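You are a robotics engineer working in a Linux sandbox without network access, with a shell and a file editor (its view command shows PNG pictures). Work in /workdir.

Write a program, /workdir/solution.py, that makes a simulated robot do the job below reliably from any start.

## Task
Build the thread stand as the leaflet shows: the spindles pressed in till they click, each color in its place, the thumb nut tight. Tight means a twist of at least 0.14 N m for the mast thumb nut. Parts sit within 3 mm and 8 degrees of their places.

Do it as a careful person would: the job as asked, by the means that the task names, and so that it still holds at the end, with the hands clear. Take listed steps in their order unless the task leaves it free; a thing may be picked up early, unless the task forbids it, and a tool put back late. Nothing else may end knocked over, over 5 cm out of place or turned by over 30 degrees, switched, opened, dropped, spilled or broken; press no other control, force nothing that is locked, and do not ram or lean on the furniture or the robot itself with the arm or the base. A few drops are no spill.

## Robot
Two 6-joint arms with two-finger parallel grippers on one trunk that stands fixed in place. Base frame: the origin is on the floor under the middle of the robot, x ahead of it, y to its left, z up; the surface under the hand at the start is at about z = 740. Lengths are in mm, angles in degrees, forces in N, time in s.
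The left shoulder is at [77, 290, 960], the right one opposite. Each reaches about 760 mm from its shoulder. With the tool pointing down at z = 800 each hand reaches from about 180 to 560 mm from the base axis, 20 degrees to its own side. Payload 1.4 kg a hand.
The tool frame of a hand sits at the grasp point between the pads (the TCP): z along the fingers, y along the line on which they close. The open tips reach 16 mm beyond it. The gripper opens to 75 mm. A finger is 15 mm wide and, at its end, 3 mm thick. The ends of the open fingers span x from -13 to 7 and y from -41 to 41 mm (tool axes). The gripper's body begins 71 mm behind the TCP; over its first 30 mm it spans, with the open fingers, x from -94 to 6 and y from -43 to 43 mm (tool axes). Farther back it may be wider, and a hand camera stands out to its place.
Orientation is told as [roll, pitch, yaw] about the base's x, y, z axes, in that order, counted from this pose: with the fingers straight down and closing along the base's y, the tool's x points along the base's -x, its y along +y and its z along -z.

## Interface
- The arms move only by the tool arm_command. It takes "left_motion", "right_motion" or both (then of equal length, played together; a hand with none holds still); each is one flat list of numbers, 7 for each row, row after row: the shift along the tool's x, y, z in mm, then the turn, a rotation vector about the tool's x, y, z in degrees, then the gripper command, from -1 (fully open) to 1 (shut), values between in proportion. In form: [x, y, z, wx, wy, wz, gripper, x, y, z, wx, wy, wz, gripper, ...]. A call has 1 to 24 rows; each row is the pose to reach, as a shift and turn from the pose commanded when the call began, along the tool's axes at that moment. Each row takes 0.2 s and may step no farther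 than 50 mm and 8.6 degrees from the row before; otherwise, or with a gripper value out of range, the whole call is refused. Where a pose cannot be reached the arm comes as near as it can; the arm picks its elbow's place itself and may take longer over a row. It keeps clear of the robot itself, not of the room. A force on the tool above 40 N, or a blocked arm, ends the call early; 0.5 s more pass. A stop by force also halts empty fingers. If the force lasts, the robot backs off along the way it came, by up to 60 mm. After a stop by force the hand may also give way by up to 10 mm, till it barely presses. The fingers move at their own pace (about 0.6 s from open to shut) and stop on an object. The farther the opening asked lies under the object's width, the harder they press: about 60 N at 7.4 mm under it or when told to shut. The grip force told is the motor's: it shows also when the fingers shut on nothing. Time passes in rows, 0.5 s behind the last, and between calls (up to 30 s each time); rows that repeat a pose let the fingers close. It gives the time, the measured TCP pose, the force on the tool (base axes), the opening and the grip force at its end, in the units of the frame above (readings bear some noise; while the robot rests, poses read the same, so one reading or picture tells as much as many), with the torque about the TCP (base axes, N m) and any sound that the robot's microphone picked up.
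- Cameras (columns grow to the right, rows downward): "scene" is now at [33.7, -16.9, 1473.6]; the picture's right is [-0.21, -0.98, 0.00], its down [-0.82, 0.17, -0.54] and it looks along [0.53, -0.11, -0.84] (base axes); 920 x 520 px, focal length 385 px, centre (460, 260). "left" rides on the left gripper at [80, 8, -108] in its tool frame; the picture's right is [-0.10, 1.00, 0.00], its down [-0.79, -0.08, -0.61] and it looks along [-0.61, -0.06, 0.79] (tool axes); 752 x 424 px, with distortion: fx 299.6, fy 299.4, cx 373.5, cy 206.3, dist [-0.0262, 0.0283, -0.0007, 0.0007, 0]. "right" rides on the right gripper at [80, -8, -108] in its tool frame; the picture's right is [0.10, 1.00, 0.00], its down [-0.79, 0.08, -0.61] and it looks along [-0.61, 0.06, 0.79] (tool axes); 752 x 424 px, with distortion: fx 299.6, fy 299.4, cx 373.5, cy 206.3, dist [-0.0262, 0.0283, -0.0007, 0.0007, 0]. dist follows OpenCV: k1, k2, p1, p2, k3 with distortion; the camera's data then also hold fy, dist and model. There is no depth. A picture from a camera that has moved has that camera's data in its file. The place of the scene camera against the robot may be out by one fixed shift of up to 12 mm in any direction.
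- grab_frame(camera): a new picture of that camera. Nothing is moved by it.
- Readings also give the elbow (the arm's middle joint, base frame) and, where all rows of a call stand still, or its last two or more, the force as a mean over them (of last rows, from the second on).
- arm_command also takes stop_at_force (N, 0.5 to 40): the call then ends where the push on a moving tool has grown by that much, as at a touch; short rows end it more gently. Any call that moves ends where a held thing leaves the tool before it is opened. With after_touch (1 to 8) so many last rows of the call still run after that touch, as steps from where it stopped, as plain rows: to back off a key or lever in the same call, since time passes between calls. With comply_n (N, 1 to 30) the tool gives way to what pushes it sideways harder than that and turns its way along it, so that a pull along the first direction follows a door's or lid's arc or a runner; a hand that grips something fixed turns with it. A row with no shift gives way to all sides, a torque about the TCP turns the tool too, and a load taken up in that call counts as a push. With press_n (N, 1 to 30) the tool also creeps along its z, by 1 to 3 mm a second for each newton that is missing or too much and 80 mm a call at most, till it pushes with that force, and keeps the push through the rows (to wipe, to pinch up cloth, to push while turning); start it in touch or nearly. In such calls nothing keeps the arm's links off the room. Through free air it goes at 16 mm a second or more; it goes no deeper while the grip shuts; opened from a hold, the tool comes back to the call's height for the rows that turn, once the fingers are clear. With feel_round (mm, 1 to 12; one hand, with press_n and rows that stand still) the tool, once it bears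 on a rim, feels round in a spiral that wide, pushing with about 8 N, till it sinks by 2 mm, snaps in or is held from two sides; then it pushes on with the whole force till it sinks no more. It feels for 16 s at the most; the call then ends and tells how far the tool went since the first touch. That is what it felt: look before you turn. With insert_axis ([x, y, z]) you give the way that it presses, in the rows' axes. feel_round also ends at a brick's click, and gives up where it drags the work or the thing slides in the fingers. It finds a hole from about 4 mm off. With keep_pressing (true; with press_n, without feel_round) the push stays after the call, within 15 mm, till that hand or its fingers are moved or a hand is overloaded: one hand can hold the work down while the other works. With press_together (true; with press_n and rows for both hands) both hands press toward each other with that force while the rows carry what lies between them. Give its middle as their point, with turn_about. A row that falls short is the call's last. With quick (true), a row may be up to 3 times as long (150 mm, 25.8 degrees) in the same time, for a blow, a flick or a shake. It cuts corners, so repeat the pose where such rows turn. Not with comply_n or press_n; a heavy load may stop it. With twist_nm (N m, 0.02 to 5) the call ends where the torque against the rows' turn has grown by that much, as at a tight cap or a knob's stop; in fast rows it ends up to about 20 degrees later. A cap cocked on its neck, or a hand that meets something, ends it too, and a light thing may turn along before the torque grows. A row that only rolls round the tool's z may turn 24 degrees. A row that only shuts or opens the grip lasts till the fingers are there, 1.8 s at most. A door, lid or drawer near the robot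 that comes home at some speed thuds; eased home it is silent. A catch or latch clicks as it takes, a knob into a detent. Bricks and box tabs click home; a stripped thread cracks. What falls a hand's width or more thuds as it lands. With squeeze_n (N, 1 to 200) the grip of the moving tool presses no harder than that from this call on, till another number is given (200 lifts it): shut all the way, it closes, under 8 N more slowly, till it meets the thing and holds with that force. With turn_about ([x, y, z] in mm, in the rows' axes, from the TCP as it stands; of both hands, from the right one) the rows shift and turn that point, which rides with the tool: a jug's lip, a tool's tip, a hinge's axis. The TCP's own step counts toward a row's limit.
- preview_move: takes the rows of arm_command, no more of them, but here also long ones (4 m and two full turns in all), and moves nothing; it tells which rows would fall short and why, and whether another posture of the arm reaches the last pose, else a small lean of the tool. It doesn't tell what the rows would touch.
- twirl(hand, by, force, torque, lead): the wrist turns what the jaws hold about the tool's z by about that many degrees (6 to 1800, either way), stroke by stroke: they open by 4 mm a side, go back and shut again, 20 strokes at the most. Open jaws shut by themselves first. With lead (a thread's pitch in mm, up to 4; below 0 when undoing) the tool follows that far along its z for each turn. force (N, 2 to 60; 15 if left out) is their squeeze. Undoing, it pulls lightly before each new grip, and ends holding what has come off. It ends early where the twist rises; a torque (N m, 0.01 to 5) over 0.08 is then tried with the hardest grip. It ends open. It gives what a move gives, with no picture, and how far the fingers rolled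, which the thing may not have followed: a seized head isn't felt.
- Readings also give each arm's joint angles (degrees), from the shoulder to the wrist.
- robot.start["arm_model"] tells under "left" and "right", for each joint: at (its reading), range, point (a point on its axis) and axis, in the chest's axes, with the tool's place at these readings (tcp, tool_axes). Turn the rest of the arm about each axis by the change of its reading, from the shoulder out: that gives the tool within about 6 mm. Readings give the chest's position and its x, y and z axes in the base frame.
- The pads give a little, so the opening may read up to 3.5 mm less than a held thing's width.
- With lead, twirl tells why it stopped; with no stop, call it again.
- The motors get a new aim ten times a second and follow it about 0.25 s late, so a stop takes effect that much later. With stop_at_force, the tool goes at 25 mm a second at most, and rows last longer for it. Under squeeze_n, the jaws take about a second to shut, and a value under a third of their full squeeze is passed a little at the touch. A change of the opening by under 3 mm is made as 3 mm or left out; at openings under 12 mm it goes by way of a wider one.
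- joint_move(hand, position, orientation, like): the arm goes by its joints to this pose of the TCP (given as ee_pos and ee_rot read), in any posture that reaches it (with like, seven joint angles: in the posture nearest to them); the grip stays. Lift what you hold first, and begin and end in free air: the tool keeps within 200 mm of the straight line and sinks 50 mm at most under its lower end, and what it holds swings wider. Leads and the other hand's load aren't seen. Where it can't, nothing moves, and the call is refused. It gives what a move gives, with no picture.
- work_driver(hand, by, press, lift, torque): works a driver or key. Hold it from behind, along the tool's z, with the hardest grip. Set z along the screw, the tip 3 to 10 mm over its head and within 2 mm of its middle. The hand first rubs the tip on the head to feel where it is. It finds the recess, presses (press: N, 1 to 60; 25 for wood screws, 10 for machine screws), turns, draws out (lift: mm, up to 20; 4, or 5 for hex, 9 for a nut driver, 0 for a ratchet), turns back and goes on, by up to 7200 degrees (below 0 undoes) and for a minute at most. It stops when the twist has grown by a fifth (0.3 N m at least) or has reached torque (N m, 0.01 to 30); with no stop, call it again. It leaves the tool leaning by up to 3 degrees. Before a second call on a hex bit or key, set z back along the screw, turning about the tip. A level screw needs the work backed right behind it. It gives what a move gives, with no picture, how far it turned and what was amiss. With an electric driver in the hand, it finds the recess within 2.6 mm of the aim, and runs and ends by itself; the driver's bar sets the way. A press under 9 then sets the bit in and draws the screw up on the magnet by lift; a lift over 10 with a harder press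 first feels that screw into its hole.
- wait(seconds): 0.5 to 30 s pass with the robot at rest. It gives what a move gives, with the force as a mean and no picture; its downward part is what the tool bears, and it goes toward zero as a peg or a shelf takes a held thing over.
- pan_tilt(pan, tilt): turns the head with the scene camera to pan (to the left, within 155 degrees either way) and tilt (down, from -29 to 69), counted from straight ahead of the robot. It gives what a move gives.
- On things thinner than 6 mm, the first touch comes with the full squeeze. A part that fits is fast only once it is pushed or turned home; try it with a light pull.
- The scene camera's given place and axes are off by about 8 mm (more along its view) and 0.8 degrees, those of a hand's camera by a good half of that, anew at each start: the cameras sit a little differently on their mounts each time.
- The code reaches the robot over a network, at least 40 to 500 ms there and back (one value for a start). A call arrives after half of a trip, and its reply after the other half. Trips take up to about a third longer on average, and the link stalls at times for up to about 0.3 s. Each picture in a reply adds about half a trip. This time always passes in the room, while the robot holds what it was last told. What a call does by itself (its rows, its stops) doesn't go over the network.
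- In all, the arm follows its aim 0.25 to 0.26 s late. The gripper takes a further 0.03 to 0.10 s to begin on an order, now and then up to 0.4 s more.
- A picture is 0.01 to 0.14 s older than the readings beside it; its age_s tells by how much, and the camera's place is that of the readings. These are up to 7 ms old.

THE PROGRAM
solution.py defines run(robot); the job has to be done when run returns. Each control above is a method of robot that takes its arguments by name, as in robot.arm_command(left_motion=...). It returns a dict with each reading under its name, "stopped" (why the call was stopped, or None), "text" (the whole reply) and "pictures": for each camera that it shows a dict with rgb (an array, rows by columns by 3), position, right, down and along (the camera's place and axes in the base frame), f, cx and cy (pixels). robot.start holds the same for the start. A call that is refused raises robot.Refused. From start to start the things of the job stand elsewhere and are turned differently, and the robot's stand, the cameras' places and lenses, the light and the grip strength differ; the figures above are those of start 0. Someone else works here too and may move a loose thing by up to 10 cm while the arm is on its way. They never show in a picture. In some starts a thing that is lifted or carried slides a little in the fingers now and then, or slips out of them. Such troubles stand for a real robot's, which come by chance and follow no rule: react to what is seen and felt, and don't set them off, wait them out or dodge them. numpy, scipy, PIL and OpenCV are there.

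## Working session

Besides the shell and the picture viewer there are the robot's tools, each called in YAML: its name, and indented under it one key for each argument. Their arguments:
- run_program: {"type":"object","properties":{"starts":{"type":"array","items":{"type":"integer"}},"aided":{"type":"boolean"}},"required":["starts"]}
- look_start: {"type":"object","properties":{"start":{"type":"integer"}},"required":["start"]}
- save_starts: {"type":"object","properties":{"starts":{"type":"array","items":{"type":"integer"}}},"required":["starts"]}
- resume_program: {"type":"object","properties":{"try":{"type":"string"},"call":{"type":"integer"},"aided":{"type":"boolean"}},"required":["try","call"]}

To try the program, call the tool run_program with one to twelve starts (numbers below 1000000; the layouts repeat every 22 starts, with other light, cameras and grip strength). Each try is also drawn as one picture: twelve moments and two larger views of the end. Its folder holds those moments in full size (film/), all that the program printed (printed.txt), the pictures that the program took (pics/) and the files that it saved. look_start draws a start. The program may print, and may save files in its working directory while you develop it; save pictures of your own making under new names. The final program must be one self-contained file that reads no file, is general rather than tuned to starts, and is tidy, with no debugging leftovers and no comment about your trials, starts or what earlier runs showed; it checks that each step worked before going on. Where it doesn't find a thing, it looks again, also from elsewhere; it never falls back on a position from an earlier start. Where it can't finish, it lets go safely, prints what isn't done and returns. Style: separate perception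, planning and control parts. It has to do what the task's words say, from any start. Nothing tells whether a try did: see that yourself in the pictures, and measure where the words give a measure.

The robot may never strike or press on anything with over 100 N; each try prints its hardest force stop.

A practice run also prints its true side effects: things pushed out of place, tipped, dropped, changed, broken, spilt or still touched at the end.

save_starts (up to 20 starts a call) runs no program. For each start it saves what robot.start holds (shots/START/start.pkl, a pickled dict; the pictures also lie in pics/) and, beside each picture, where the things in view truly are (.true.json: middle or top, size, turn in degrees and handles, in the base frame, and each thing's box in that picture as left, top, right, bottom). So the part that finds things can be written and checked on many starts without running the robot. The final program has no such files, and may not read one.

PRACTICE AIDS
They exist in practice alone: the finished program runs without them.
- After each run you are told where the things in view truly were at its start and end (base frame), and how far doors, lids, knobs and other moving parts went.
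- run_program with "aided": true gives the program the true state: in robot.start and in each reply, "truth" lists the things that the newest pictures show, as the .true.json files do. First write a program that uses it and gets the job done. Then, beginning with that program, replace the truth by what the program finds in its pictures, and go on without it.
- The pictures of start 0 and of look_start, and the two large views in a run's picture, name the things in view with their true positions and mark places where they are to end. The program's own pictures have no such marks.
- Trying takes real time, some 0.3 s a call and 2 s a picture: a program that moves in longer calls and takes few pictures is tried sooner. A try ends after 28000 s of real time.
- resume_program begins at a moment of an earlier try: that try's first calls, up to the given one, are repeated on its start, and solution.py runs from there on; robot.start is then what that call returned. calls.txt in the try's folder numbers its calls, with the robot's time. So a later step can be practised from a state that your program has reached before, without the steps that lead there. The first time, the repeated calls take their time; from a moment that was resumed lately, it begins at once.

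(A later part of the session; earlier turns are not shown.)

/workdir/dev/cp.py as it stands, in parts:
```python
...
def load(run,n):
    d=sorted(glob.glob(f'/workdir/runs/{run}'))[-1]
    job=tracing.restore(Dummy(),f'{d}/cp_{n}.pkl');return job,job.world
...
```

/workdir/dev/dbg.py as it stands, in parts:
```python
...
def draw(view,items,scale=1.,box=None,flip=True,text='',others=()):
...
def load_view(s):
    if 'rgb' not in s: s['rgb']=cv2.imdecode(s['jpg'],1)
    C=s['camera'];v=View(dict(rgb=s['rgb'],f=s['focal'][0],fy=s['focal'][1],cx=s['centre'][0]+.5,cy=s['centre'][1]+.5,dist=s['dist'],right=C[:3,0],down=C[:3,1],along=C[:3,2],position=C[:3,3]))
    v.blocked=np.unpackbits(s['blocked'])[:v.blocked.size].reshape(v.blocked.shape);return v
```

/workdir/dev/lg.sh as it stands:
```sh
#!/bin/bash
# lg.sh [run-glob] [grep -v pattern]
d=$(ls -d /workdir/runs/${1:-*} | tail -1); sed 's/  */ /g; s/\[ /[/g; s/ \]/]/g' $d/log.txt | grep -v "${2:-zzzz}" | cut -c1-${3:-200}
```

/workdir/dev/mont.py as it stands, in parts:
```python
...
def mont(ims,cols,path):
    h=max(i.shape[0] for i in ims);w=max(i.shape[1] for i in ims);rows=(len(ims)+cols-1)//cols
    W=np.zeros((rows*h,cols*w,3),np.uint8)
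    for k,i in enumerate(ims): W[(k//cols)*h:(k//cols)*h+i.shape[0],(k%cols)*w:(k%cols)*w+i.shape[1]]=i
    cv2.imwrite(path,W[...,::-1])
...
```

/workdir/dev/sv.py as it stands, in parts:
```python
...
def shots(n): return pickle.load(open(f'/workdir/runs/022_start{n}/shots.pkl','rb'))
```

```bash
cd /workdir && dev/lg.sh "024_start2" "look" 170 | grep " base [0-9]" | grep -v fit; dev/lg.sh "024_start12" "look" 200 | sed -n '/STEP mast/,/no hand/p' | head -40;  dev/lg.sh "024_start15" "look" 170 | sed -n '/STEP guide/,/MISHAP/p'
```

```text
#5 base 0.78873555145188 [-0.51 -0.54 0. 0. 0. 0.05]
#164 base 0.4022696535678833 [286.44 297.44 -11. 0. 0. -9.59]
#165 base 0.4199204214969174 [286.85 297.8 -11. 0. 0. -9.53]
#166 base 0.42020132032210233 [287.02 297.92 -11. 0. 0. -9.38]
#167 base 0.42086343014385635 [287.04 297.78 -11. 0. 0. -9.36]
#168 base 0.4251321198213712 [286.98 297.87 -11. 0. 0. -9.43]
#169 base 0.4216372782339285 [286.92 297.71 -11. 0. 0. -9.41]
#136 STEP mast clock 252.4 real 323 cpu 29
#136 PLAN spindle [-31. 252. 47.] left final=True cost 0.0 az0 tilt35 lean0 hold az0 tilt35 lean0 to [-25. 75. 18.]
#144 fit spindle [35] 0.81/130 [0. 0.2 0.1 -0.1 0. -0.] err[0.1 0.2 0.8] tilt 0.1/0 base [0.3 0.1 0.1]
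#146 fit spindle [36] 0.78/147 [-0.3 0. 0.1 0. 0. -0.] err[-0.2 0.2 0.9] tilt 0.0/0 base [0.4 0.1 0.1]
#154 closed spindle w 6.9 g 56.5 off [-0.5 -0. -1. -0.1 0.1 0.2]
#156 fit spindle [37] 0.72/119 [0.1 0.2 0. -0.2 0.1 0.] err[0. -0.2 0.9] tilt 0.6/0 base [0.4 0.2 0.1]
#158 ! arm_command heard: thud stopped in row 9 (left hand): the held thing left the tool; the commanded pose is now the measured one
#159 MISHAP the spindle slipped out of the left hand @ check_hold < play < must_play < follow < travel < carry_over < line_up < put_in < install
#160 base 0.7318937312577088 [-0.38 0.48 0. -0. 0. -0.08]
#164 recognise spindle [38] sup [0.24] lvl True lead 1.00 ev 10 - [-78. -314. -4.] err[-73.9 -409.7 -26.5] tilt 93.0/90
#167 recognise spindle [39] sup [0.22] lvl True lead 1.00 ev 5 - [-78. -224. -5.] err[-73.6 -320.1 -26.5] tilt 93.0/90
#169 recognise spindle [40] sup [0.41] lvl True lead 0.39 ev 25 - [-78. -218. -5.] err[-73.7 -314. -26.5] tilt 93.0/90
#171 recognise spindle [40, 41] sup [0.38 0.26] lvl True lead 0.90 ev 25 - [-79. -218. -3.] err[-74.8 -313.8 -25.3] tilt 92.8/90
#174 recognise spindle [42] sup [0.22] lvl True lead 1.00 ev 6 - [-78. -315. -4.] err[-74. -411.3 -26.5] tilt 93.0/90
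#179 recognise spindle [44] sup [0.42] lvl True lead 0.00 ev 0 - [260. 287. -4.] err[291.6 77.3 -50.5] tilt 93.0/0
#181 recognise spindle [45] sup [0.4] lvl True lead 0.00 ev 0 - [256. 345. -5.] err[287.5 134.6 -50.5] tilt 93.0/0
#187 recognise spindle [47] sup [0.27] lvl True lead 1.00 ev 16 - [-78. -201. -5.] err[-73.6 -297.2 -26.5] tilt 93.0/90
#190 recognise spindle [48] sup [0.3] lvl True lead 0.02 ev 14 - [-78. -123. -5.] err[-73.8 -219.1 -26.6] tilt 93.0/90
#194 recognise spindle [50] sup [0.4] lvl True lead 0.26 ev 24 - [-78. -218. -5.] err[-73.6 -314.3 -26.5] tilt 93.0/90
#197 recognise spindle [50, 51] sup [0.32 0.26] lvl True lead 1.00 ev 14 - [-80. -218. -2.] err[-75.5 -314. -24.4] tilt 92.8/90
#199 recognise spindle [52] sup [0.37] lvl True lead 1.00 ev 31 - [-78. -32. -5.] err[-73.2 -128. -26.6] tilt 93.0/90
#201 recognise spindle [52, 53] sup [0.37 0.38] lvl True lead 0.07 ev 69 - [-78. -37. -5.] err[-73.4 -133.2 -26.5] tilt 93.0/90
#206 recognise spindle [55] sup [0.21] lvl True lead 0.00 ev 0 - [-24. 116. 25.] err[-19.9 19.8 2.5] tilt 93.0/90
#209 recognise spindle [56] sup [0.1] lvl True lead 0.00 ev 0 - [183. -343. -5.] err[187.5 -439.1 -26.6] tilt 93.0/90
#214 recognise spindle [58] sup [0.42] lvl True lead 0.35 ev 43 - [250. 381. -4.] err[281.6 170.7 -50.4] tilt 93.0/0
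#217 recognise spindle [58, 59] sup [0.4 0.38] lvl True lead 0.12 ev 80 SURE [248. 376. -4.] err[280. 165.6 -50.3] tilt 93.0/0
#217 PLAN spindle [248. 376. -4.] None
#217 MISHAP no hand can get at the spindle @ make_room < fetch < install
#536 STEP guide bar clock 979.1 real 1436 cpu 71
#536 PLAN thumb nut [-39. -199. 8.] right final=True cost 0.3 az-0 tilt35 lean0 hold az0 tilt35 lean0 to [36. 1. 214.]
#542 fit thumb nut [127] 0.77/124 [0.1 0.2 -0. -0. -0. -0.] err[0.6 0.3 0.6] tilt 0.0/0 base [-1.1 0.3 -0.4]
#544 fit thumb nut [128] 0.78/126 [0.1 0.2 0. -0. 0. -0.] err[0.8 0.5 0.6] tilt 0.0/0 base [-1. 0.3 -0.4]
#550 closed thumb nut w 27.2 g 20.9 off [0.1 -0.6 -0.5 -0. -0.1 -0.1]
#552 fit thumb nut [129] 0.78/92 [-0.9 -0. 0.2 0.1 0.6 -0.] err[-0.1 0.9 0.5] tilt 1.2/1 base [-1. 0.2 -0.4]
#558 fit thumb nut [130, 131] 0.73/91 0.55/45 [-0.1 -0.1 -0.1 -0.6 0.6 -0.] err[-0.9 0.3 1.1] tilt 0.3/0 base [-1. 0.3 -0.4]
#558 line_up thumb nut miss [-4.2 1.5 -12.3 0.3 0. 0.] True
#566 fit thumb nut [132, 133] 0.72/92 0.59/45 [0.1 0. -0.2 -0.7 0.6 -0.] err[-0.3 -0.5 0.8] tilt 0.1/1 base [-1. 0.3 -0.4]
#566 line_up thumb nut miss [0.2 -0.8 -0.9 -0.2 -0.7 -0.] True
#568 bear off[-3.06 -1.07 5.86 -0.13 1. 0.12] push[-0.6 -0.1 -0.9] F[-1.7 -1.3 0.6] w27.2
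#569 slid off[1.52 0.87 5.55 0.43 -0.42 0.16] push[-0.4 -0.2 -2.1] F[0.4 -0.2 4.6] w27.2
#570 rub off[-2.45 -1.29 5.53 0.38 -0.34 -0.04] push[-0.2 0.1 -2.8] F[0.6 0.7 2.] w27.2
#571 rub off[-6.76 -2.06 4.72 0.55 -0.22 0.01] push[-0.8 -0.4 -4.2] F[-0.1 0.1 5.1] w27.2
#572 rub off[-26.72 -10.65 -15.22 -1.01 3.81 -0.29] push[-0.9 -0.2 -4.] F[1.5 -0.4 6.6] w26.6
#577 WEAK find thumb nut sup 0.20 n 118 err[20.1 4.1 24.5] tilt 1.3/20
#577 MISHAP the thumb nut doesn't sit in its place @ install
```

```bash
cd /workdir && dev/lg.sh "024_start10" "look" 170 | sed -n '/STEP mast/,/doesn.t sit/p' | grep -v "fit \(spindle\|cone holder\)" | cut -c1-150 | awk '/line_up/{next} {print}' | head -90
```

```text
#142 STEP mast clock 266.4 real 347 cpu 34
#142 PLAN spindle [-31. 252. 47.] left final=True cost 0.1 az-10 tilt35 lean0 hold az0 tilt35 lean0 to [-25. 75. 18.]
#155 closed spindle w 6.8 g 53.8 off [-0.1 0.2 0.1 -0.1 0. -0.2]
#174 bear off[-0.77 0.54 12.29 0.33 0.44 0.25] push[0.2 -0.1 -2.5] F[-0.7 1.1 1.3] w6.8
#175 bear off[-0.47 0.32 9.85 0.28 0.49 0.28] push[-0.4 0.3 -1.5] F[-1. 1.8 0.2] w6.8
#176 ! arm_command heard: snap
#176 pressed off[-1.1 0.1 -0.02 0.41 0.66 0.05] push[-2.9 2.1 2.2] F[1.5 -2.1 -1.9] w6.8 None
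#181 seated spindle [0.17 -0.43 -0.1 -0.25 -0.23 0.01] 0.6241561097220703 0.6200418573751774 [0.12 -0.4 -0.15 -0.24 -0.15 0.02]
#181 STEP spindle clock 334.7 real 454 cpu 37
#181 PLAN spindle [-31. 210. 47.] left final=True cost 0.5 az-20 tilt45 lean0 hold az0 tilt45 lean0 to [-26. 0. 18.]
#194 closed spindle w 7.1 g 53.8 off [-0.2 0.2 -0.8 0.1 -0.1 0.]
#210 bear off[-0.8 0.39 11.97 -0.09 0.22 -0.13] push[0.1 -0.2 -2.6] F[0.4 0.4 3.4] w7.1
#211 bear off[-0.44 0.21 12.29 0.02 0.28 0.02] push[0.3 -0.4 -2.9] F[0.8 0.1 2.4] w7.1
#212 bear off[1.08 -1.08 13.27 -0.32 0.04 -0.13] push[-0. -0.1 -2.7] F[0.2 1.2 5.2] w7.1
#213 bear off[-0.22 -1.14 13.1 -0.3 0.17 -0.25] push[-0.1 0.2 -2.5] F[1. 0.3 3.1] w7.1
#214 bear off[-0.4 0.17 11.72 -0.19 0.31 -0.13] push[-0.1 0.1 -2.3] F[-1.8 2.2 6.9] w7.1
#215 bear off[-0.47 0.08 11.79 -0.32 0.18 -0.34] push[-0.2 0.2 -2.2] F[0.4 -0.5 2.] w7.1
#216 bear off[-0.83 0.11 9.44 -0.13 0.26 -0.28] push[-0.4 0.5 -1.6] F[1.9 -2.5 -1.3] w7.1
#217 ! arm_command heard: snap
#217 pressed off[-1.61 1.68 -0.38 0.26 0.73 -0.32] push[-3.7 2.7 2.1] F[1.1 -0.5 0.4] w7.1 None
#222 seated spindle [0.13 -0.05 -0.04 -0.13 -0.14 -0.] 0.6445690386339601 0.6432726570209617 [0.08 0.01 -0.01 -0.06 -0.09 -0.01]
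#222 STEP spindle clock 413.4 real 584 cpu 41
#222 PLAN spindle [-31. 168. 47.] left final=True cost 0.6 az-20 tilt35 lean0 hold az0 tilt35 lean0 to [-27. -74. 18.]
#233 closed spindle w 7.1 g 53.8 off [0.4 -0.6 1.2 0. 0.1 -0.]
#248 bear off[-1.09 0.14 5.35 0.22 -0.02 0.05] push[-0.9 0.9 -0.9] F[-1.1 2.5 1.] w7.1
#249 ! arm_command heard: snap
#249 pressed off[-0.9 -0.02 -0.81 -0.06 0.02 0.25] push[-1.4 1.3 -0.7] F[0.6 -1.1 0.9] w7.1 None
#254 seated spindle [-0.04 0.01 0.1 0. -0.05 -0.] 0.6202246644417464 0.6227879783082849 [-0.05 0.01 0.08 -0.01 -0.05 0.]
#254 STEP spindle clock 474.0 real 681 cpu 46
#254 PLAN cone holder [133. 353. 14.] left final=True cost 0.7 az-0 tilt30 lean-0 hold az0 tilt30 lean0 to [-27. 77. 22.]
#265 closed cone holder w 21.1 g 16.8 off [0.6 -0. 0.8 -0. -0.1 0.1]
#280 bear off[-1.6 0.43 67.81 0.6 0.45 -0.22] push[-0.1 0. -2.1] F[0.5 -0.2 0.3] w21.1
#281 bear off[-1.58 0.52 63.54 0.59 0.85 -0.3] push[-0.6 0.3 -0.7] F[-1.5 0.8 0.] w21.1
#282 slid off[-1.59 -0.31 0.29 0.61 0.82 -0.46] push[0.1 0.4 -1.4] F[1.5 -1.1 -0.3] w21.1
#287 seated cone holder [0.27 -0.73 -0.1 -0.14 -0.22 0.02] 0.7027054230759384 0.7003554206618152 [-0.01 -0.43 0.21 -0.07 -0.2 0.]
#287 STEP cone holder clock 538.9 real 777 cpu 50
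#287 PLAN cone holder [-12. 316. 14.] left final=True cost 1.1 az-0 tilt40 lean0 hold az0 tilt40 lean0 to [-27. 2. 22.]
#300 closed cone holder w 21.1 g 16.1 off [0.3 0.3 -0.5 0.1 0. 0.4]
#319 bear off[-0.85 1.15 67.84 -0.01 0.14 0.08] push[-0.3 0.1 -1.8] F[1.2 -1.6 0.] w21.1
#320 bear off[-1.05 0.92 65.58 0.32 0.31 0.24] push[-0.4 0.3 -1.3] F[1.2 -1.4 -0.2] w21.1
#321 slid off[-0.74 0.66 -0.26 0.24 0.07 0.38] push[-0.3 0.2 -1.1] F[0.1 1.4 0.8] w21.1
#326 seated cone holder [0.05 0.02 0.48 -0.26 -0.65 0.] 0.6771662348905451 0.6790622708476214 [0.08 0.01 0.43 -0.26 -0.6 0.]
#326 STEP cone holder clock 606.9 real 876 cpu 53
#326 PLAN cone holder [-101. 312. 3.] left final=True cost 1.2 az-0 tilt30 lean-0 hold az0 tilt30 lean0 to [-27. -74. 22.]
#337 closed cone holder w 21.1 g 15.7 off [1.9 0.1 1.5 -0.2 -0.2 0.1]
#352 bear off[-0.98 0.07 61.31 -0.27 -0.04 0.17] push[-0.4 1. -0.7] F[3. -3.1 -0.1] w21.1
#353 slid off[-0.56 0.26 0.3 -0.26 -0.21 0.24] push[-0. -0. -1.5] F[-0.6 1.4 0.7] w21.1
#358 seated cone holder [-0.07 -0.06 0.38 -0.23 -0.58 0.01] 0.722814235615933 0.723195960395073 [-0.06 -0.08 0.35 -0.24 -0.53 0.]
#358 STEP cone holder clock 668.5 real 961 cpu 58
#358 PLAN red cone [-5. -192. 31.] right final=True cost 0.5 az10 tilt35 lean-0 hold az0 tilt35 lean0 to [-27. 77. 26.]
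#364 fit red cone [89] 0.78/247 [-0.3 0.1 -0. -0. -0. 0.] err[0.1 0.4 0.] tilt 0.1/0 base [-1.3 1.1 -0.3]
#366 fit red cone [90] 0.69/255 [1.1 0.3 -0.2 0. -0.1 0.] err[1.2 0.7 -0.2] tilt 0.1/0 base [-1.3 1.1 -0.3]
#371 closed red cone w 36.9 g 27.4 off [-0. -0.4 0. -0.1 0.1 -0.1]
#373 fit red cone [91] 0.63/222 [-0.8 -0.1 0.6 0. -0.1 0.] err[0.5 0.1 0.5] tilt 0.8/1 base [-1.3 1.1 -0.3]
#380 fit red cone [92, 93] 0.58/222 0.67/199 [-0.5 -0.5 0.5 -0.2 -0.1 0.] err[0. -0.3 0.1] tilt 0.5/0 base [-1.3 1. -0.3]
#384 fit red cone [94, 95] 0.55/224 0.63/224 [-0.4 -0.4 0.4 -0. 0.2 0.] err[-0.1 -0.6 0.4] tilt 0.3/0 base [-1.3 0.9 -0.3]
#391 bear off[-6.96 -4.78 58.92 -1.3 1.46 0.2] push[0.3 0.1 -0.8] F[-1.2 -0.8 0.3] w36.9
#392 slid off[-1.75 -1.03 4.21 -0.43 0.47 0.18] push[-0.6 -0.5 -1.6] F[1. 0.7 0.4] w36.9
#393 rub off[-1.14 -1.53 0.46 0.14 -0.57 0.09] push[-2.5 -2.2 0.1] F[2.8 2.2 0.4] w36.9
#398 fit red cone [96, 97] 0.49/167 0.68/235 [-1.4 -0.8 0.7 0.1 -0.3 -0.] err[0.6 -0.3 -0.2] tilt 0.2/0 base [-1.2 0.5 -0.2]
#398 seated red cone [-1.35 -0.78 0.75 0.1 -0.28 -0.02] 0.6134031909764078 0.6012219691413018 [-1.1 -0.5 0.71 0.39 -0.55 -0.07]
#398 STEP red cone clock 741.9 real 1073 cpu 62
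#398 PLAN yellow cone [4. -420. 8.] right final=True cost 3.0 az78 tilt33 lean10 hold az0 tilt65 lean0 to [-27. 1. 26.]
#406 fit yellow cone [98] 0.59/225 [0.6 2.3 0.1 0. 0. -0.7] err[0. 1.6 0.7] tilt 96.5/96 base [-1.2 0.5 -0.2]
#408 fit yellow cone [99] 0.54/239 [0.2 0.2 0.1 0. 0. -0.2] err[0.2 1.7 0.8] tilt 96.5/96 base [-1.2 0.5 -0.2]
#412 closed yellow cone w 39.4 g 20.8 off [0.4 0. -0.1 0.1 0.2 -0.3]
#414 fit yellow cone [100] 0.64/256 [0.2 -0.9 1.1 0.6 -0.5 1.4] err[0.7 1.5 2.4] tilt 97.5/97 base [-1.2 0.5 -0.2]
#421 fit yellow cone [101, 102] 0.61/254 0.70/126 [-0.8 -0.1 0.3 -0.8 1. 0.4] err[-0.5 -0.6 -0.8] tilt 1.7/2 base [-1.3 0.6 -0.2]
#428 fit yellow cone [103, 104] 0.62/255 0.65/122 [-0.9 -0.2 0.4 -1.2 0.9 0.3] err[0.1 0.2 -0.4] tilt 0.9/1 base [-1.4 0.6 -0.2]
#431 bear off[-7.05 -3.99 52.37 -1.29 1.96 0.11] push[1. 0.6 -1.7] F[0.7 0. -0.8] w39.1
#432 slid off[-3.06 -1.75 6.12 -0.41 0.73 -0.08] push[-1.1 -0.6 -1.5] F[2.5 0.9 1.] w39.1
#433 rub off[-5.88 -2.11 6.79 -0.02 0.62 -0.09] push[-5.1 -3.5 0.4] F[4.1 3.5 0.3] w39.1
#434 rub off[-11.17 -5.32 6.13 0.21 0.6 0.05] push[-9.6 -6.3 1.8] F[4.3 2.9 0.4] w39.1
#435 rub off[-27.19 -15.42 -3.08 -0.79 2.16 0.62] push[-12.5 -8.4 2.7] F[4.3 3.7 2.1] w39.1
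#440 WEAK find yellow cone sup 0.14 n 188 err[22.4 13.4 2.2] tilt 1.6/0
#440 MISHAP the yellow cone doesn't sit in its place @ install
```

```bash
cd /workdir && export OMP_NUM_THREADS=1 OPENBLAS_NUM_THREADS=1 && ls runs/024_start12/pics | grep scene.png | tr '\n' ' ' && cat > /tmp/a.py <<'EOF'
import sys;sys.path[:0]=['/workdir/src','/workdir/dev']
from dbg import *
import glob
fs=sorted(glob.glob('runs/024_start12/pics/*scene.png'))
a,b=[cv2.imread(f)[...,::-1] for f in (fs[2],fs[-1])]
box=np.s_[170:330,190:590]
d=np.abs(np.log(cv2.GaussianBlur(a.astype(np.float32),(0,0),.7)+8)-np.log(cv2.GaussianBlur(b.astype(np.float32),(0,0),.7)+8))*400
ims=[cv2.resize(np.uint8(x[box].clip(0,255)),None,fx=1.8,fy=1.8,interpolation=cv2.INTER_CUBIC) for x in (a,b,d)]
S=pickle.load(open('runs/024_start12/shots.pkl','rb'));v=load_view(S[55]);ims.append(draw(v,[],1.8,(176,40,576,200),True))
mont(ims,2,'v/m.png')
EOF
python3 /tmp/a.py
```

```text
000_scene.png 004_scene.png 005_scene.png 006_scene.png 191_scene.png 193_scene.png 255_scene.png 266_scene.png 284_scene.png 290_scene.png 296_scene.png 303_scene.png 
```

View /workdir/v/m.png

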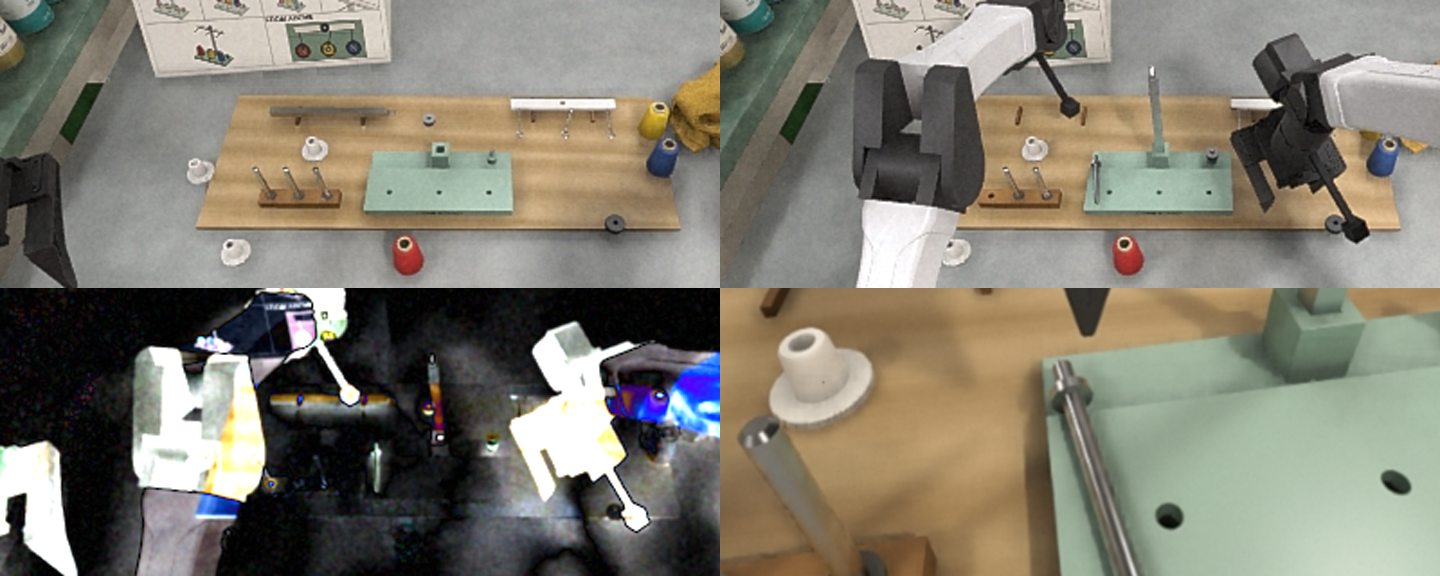

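```bash
cd /workdir && dev/lg.sh "024_start8" "look" 170 | sed -n '/STEP blue/,/STEP guide/p' | cut -c1-165; dev/lg.sh "024_start15" "look\|fit " 150 | sed -n '/STEP blue/,/STEP guide/p';  dev/lg.sh "024_start8" "look\|fit " 150 | sed -n '/STEP yellow/,/STEP blue/p' | head -14
```

```text
#491 STEP blue cone clock 875.7 real 1368 cpu 74
#491 PLAN guide bar [122. -200. 12.] left final=True cost 4.4 az-30 tilt53 lean-20 hold az-30 tilt53 lean-20 to [36. 1. 201.]
#498 fit guide bar [121] 0.74/251 [0.7 0. 0.2 -0. -0. 0.2] err[0.6 0. 0.2] tilt 0.0/0 base [-2.4 0.3 0.3]
#500 fit guide bar [122] 0.74/241 [-1. -1.7 -0. 0. 0. -0.] err[-0.3 -1.7 0.1] tilt 0.0/0 base [-2.4 0.3 0.3]
#506 closed guide bar w 3.1 g 51.8 off [0.4 -0.2 0.6 0.1 -0.1 0.2]
#508 fit guide bar [123] 0.64/202 [0.6 0.1 0.2 -0.1 0.5 4.9] err[-0.8 -2.2 -0.] tilt 1.9/1 base [-2.4 0.3 0.3]
#516 fit guide bar [124, 125] 0.51/203 0.70/223 [0.6 1.4 0.5 -0.6 1.4 3.2] err[-0.5 -0.2 0.7] tilt 0.9/0 base [-2.4 0.3 0.3]
#516 line_up guide bar miss [0.3 3.5 -9.3 0.2 -1.1 2.4] True
#521 fit guide bar [126, 127] 0.61/201 0.77/212 [-0.2 1. 0.3 -0.8 0.7 3.5] err[-1.6 -0.8 0.6] tilt 0.8/1 base [-2.4 0.3 0.3]
#521 line_up guide bar miss [0. -0.4 1. 0. 0.4 -0.3] True
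#522 bear off[-5.91 4.81 7.68 1.07 1.21 0.7] push[-0.2 0.2 -0.4] F[-1.7 0.5 -0.9] w3.1
#523 slid off[-3.33 1.52 6.69 0.48 -0.03 0.4] push[-0.2 0.4 -2.] F[-0.5 1. 2.2] w3.1
#524 rub off[-6.65 2.03 5.97 0.39 -0.21 -0.12] push[-1.6 1.4 -1.6] F[0.5 -0.1 1.8] w3.1
#525 rub off[-8.15 3.93 5.21 0.64 -1.11 -0.49] push[-5.1 3.1 -0.9] F[1.7 -0.5 3.4] w3.1
#526 rub off[-13.54 5.78 4.93 0.45 -2.56 -1.36] push[-10.3 6.6 0.3] F[2.9 -2.3 4.2] w3.1
#526 MISHAP the guide bar sticks on its way in @ put_in < install
#529 base 0.7260833259035874 [-2.54 -0.23 0. 0. 0. 0.35]
#534 fit guide bar [128, 129] 0.71/197 0.46/203 [1.4 0.7 3.1 1.5 6.8 3.9] err[-0.7 -0.5 3.7] tilt 6.6/2 base [-3. 0.5 0.3]
#534 line_up guide bar miss [2.8 -2. -6.4 -2. -6.3 0.2] True
#542 fit guide bar [130, 131] 0.65/200 0.74/219 [-0.2 0.6 0.3 0.6 -0. 3.8] err[-0.6 -0.7 1.4] tilt 7.2/7 base [-3.2 0.9 0.3]
#542 line_up guide bar miss [-1.3 -0.1 -1.5 0.4 7.2 -0.2] True
#550 fit guide bar [132, 133] 0.59/201 0.75/209 [-0.1 0.8 0. 0.9 -0.4 3.5] err[-0.8 -0.6 0.4] tilt 0.1/0 base [-3.2 1. 0.4]
#550 line_up guide bar miss [0. 0.7 1.5 0.1 -0.1 0.5] True
#554 bear off[-6.01 5.09 8.52 1.39 2.15 0.31] push[-0.1 0.1 -0.5] F[2.5 -1.9 0.8] w3.1
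#555 slid off[-2.69 2.31 6.97 0.85 0.82 0.18] push[-0.4 0.6 -2.] F[-0.3 -0.2 2.1] w3.1
#556 rub off[-6.03 2.62 6.18 0.65 0.6 -0.6] push[-1.6 1.3 -1.6] F[1.3 0.3 1.5] w3.1
#557 rub off[-8.51 3.9 5.39 0.65 -0.24 -1.4] push[-4.3 2.9 -1.4] F[3.2 -1.8 2.7] w3.1
#558 rub off[-13.15 6.41 4.61 0.67 -1.79 -2.16] push[-9.3 6.4 -0.2] F[5.3 -3.1 3.9] w3.1
#558 MISHAP the guide bar sticks on its way in @ put_in < install
#561 base 0.7223123448231629 [-3.01 0.05 0. 0. 0. 0.57]
#561 MISHAP the guide bar can't be put down @ put_aside < recover
#563 base 0.7227984529726312 [-2.96 0.05 0. 0. 0. 0.52]
#567 fit guide bar [134, 135] 0.71/194 0.42/203 [2. 0.7 3.2 3.3 6.1 3.7] err[-0.2 -0.2 4.3] tilt 7.2/2 base [-2.8 0.5 0.8]
#567 line_up guide bar miss [1.2 -0.2 -8.7 -2. -7. 0.] True
#572 fit guide bar [136, 137] 0.69/196 0.50/209 [1.7 0.8 3.3 2.7 6.3 4.1] err[-0.8 -0.8 4.8] tilt 0.1/7 base [-3.1 0.6 0.6]
#572 line_up guide bar miss [0.3 -0.3 -0.9 0.2 0.1 -0.3] True
#573 bear off[-6.48 3.48 7.74 1.12 1.76 0.29] push[-0.3 0.5 -0.5] F[0.5 0.6 0.3] w3.1
#574 slid off[-3.75 0.85 6.39 0.53 0.57 0.] push[-0.7 0.6 -1.7] F[0. 0.4 3.2] w3.1
#575 rub off[-7.26 3.18 0.65 0.98 0.82 -0.39] push[-3.4 2. -0.] F[2. -0.9 0.8] w3.1
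#580 fit guide bar [138, 139] 0.71/236 0.80/239 [-0. 0.2 -0.6 -0. -0. -0.] err[-0.4 -0.9 0.5] tilt 0.2/0 base [-3.2 0.3 0.5]
#580 seated guide bar [-0.04 0.17 -0.62 -0. -0. -0.02] 0.7676836603346643 0.7615057147867308 [-0.02 0.12 -0.6 -0.01 -0.02 -0.03]
#580 STEP guide bar clock 1051.2 real 1746 cpu 85
#493 STEP blue cone clock 903.7 real 1325 cpu 68
#493 PLAN guide bar [122. -200. 12.] right final=True cost 1.1 az-14 tilt35 lean0 hold az-14 tilt35 lean0 to [37. 0. 201.]
#508 closed guide bar w 2.8 g 54.3 off [0.8 -0.4 -0.8 -0. -0.4 -0.1]
#516 line_up guide bar miss [-1.5 1.8 -11.8 -0.1 -1.2 -1.6] True
#521 line_up guide bar miss [-1. -0.2 0.9 -0.1 -0.4 0.8] True
#528 bear off[2.12 1.3 19.13 0.25 -0.52 -0.07] push[-0.5 -0.3 -1.9] F[-1.3 -0.9 1.7] w2.8
#529 bear off[-4.79 -2. 9.2 -0.31 1.36 0.27] push[-0.5 -0. -0.2] F[1.5 0.9 0.7] w2.8
#530 slid off[-2.09 -0.14 5.44 0.13 0.55 0.28] push[0.1 -0.3 -2.5] F[2.4 0.9 1.8] w2.8
#531 rub off[-3.88 -1.82 -1.76 -0.3 1.19 -0.08] push[-1.6 -0.1 -0.6] F[0.9 0.7 2.1] w2.8
#536 seated guide bar [0.54 -0.4 0.15 -0.05 -0.86 2.66] 0.6637251600757018 0.6485544807352356 [0.3 -0.33 0.15 0.01 -0.46 2.79]
#536 STEP guide bar clock 979.1 real 1436 cpu 71
#434 STEP yellow cone clock 772.2 real 1208 cpu 64
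#434 PLAN blue cone [-7. -395. 20.] right final=True cost 0.4 az-0 tilt35 lean-0 hold az0 tilt35 lean0 to [-27. -75. 26.]
#448 closed blue cone w 37.2 g 22.7 off [-0.9 -0.4 -0.5 0. -0.1 -0.1]
#449 ! arm_command stopped in row 10 (right hand): the held thing left the tool; the commanded pose is now the measured one
#450 MISHAP the right arm was stopped: stopped in row 10 (right hand): the held thing left the tool; the commanded pose is now the measured one @ must
#451 base 0.7369993685964552 [-1.83 0.02 0. -0. 0. 0.26]
#452 ! arm_command stopped in row 6 (right hand): the held thing left the tool; the commanded pose is now the measured one
#453 MISHAP the blue cone slipped out of the right hand @ check_hold < play < must_play < follow < travel < carry_over < line_up < put_in < install
#454 base 0.7365678267806197 [-1.86 0.02 0. 0. 0. 0.29]
#458 recognise blue cone [111] sup [0.81] lvl True lead 0.49 ev 162 SURE [4. -390. 20.] err[0.4 0.4 -0.1] tilt 0.1/0
#458 PLAN blue cone [4. -390. 20.] right final=True cost 0.4 az-0 tilt35 lean-0 hold az0 tilt35 lean0 to [-27. -75. 26.]
#467 closed blue cone w 37.5 g 21.9 off [0.9 -0.2 0.6 0. -0.1 -0.]
#474 line_up blue cone miss [-0. 0.4 -7.6 0.1 -0.5 0.] True
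#478 line_up blue cone miss [-0.3 0.2 -2. 0.2 -0.1 0.] True
```

```bash
cd /workdir; wc -l src/*; ls dev; ls runs | tail -30
```

```text
      0 src/__pycache__
    141 src/a_geometry.py
     61 src/b_kinematics.py
    132 src/c_shapes.py
    223 src/c_things.py
    277 src/d_fitting.py
    111 src/e_calibration.py
     80 src/f_world.py
    279 src/g_planning.py
    221 src/h_control.py
    220 src/i_survey.py
    227 src/j_sight.py
    142 src/k_handling.py
    116 src/l_finding.py
    207 src/m_fitting_in.py
    167 src/n_job.py
   2604 total
__pycache__
aided.py
ba0.py
build.py
cal.py
cal0.pkl
cal1.pkl
cal2.py
cal3.py
cal4.py
cal5.py
cal6.py
cp.py
ctl.py
dbg.py
dims.py
dims2.py
ed.py
fake.py
fingers.py
fr.py
kin.py
lab.py
lg.sh
mont.py
offline.py
ov.py
rec_test.py
solution_dev.py
st.py
sv.py
t.py
tracing.py
vis.py
012_start20
013_start1
014_start11
015_start11
016_start11
017_start11
018_start11
019_start11
020_start11
021_start11
022_start0
022_start1
022_start13
022_start14
022_start19
022_start21
022_start3
022_start4
022_start6
022_start9
023_start11
023_start12
023_start15
023_start2
024_start10
024_start11
024_start12
024_start15
024_start2
024_start8wc: src/__pycache__: Is a directory
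```

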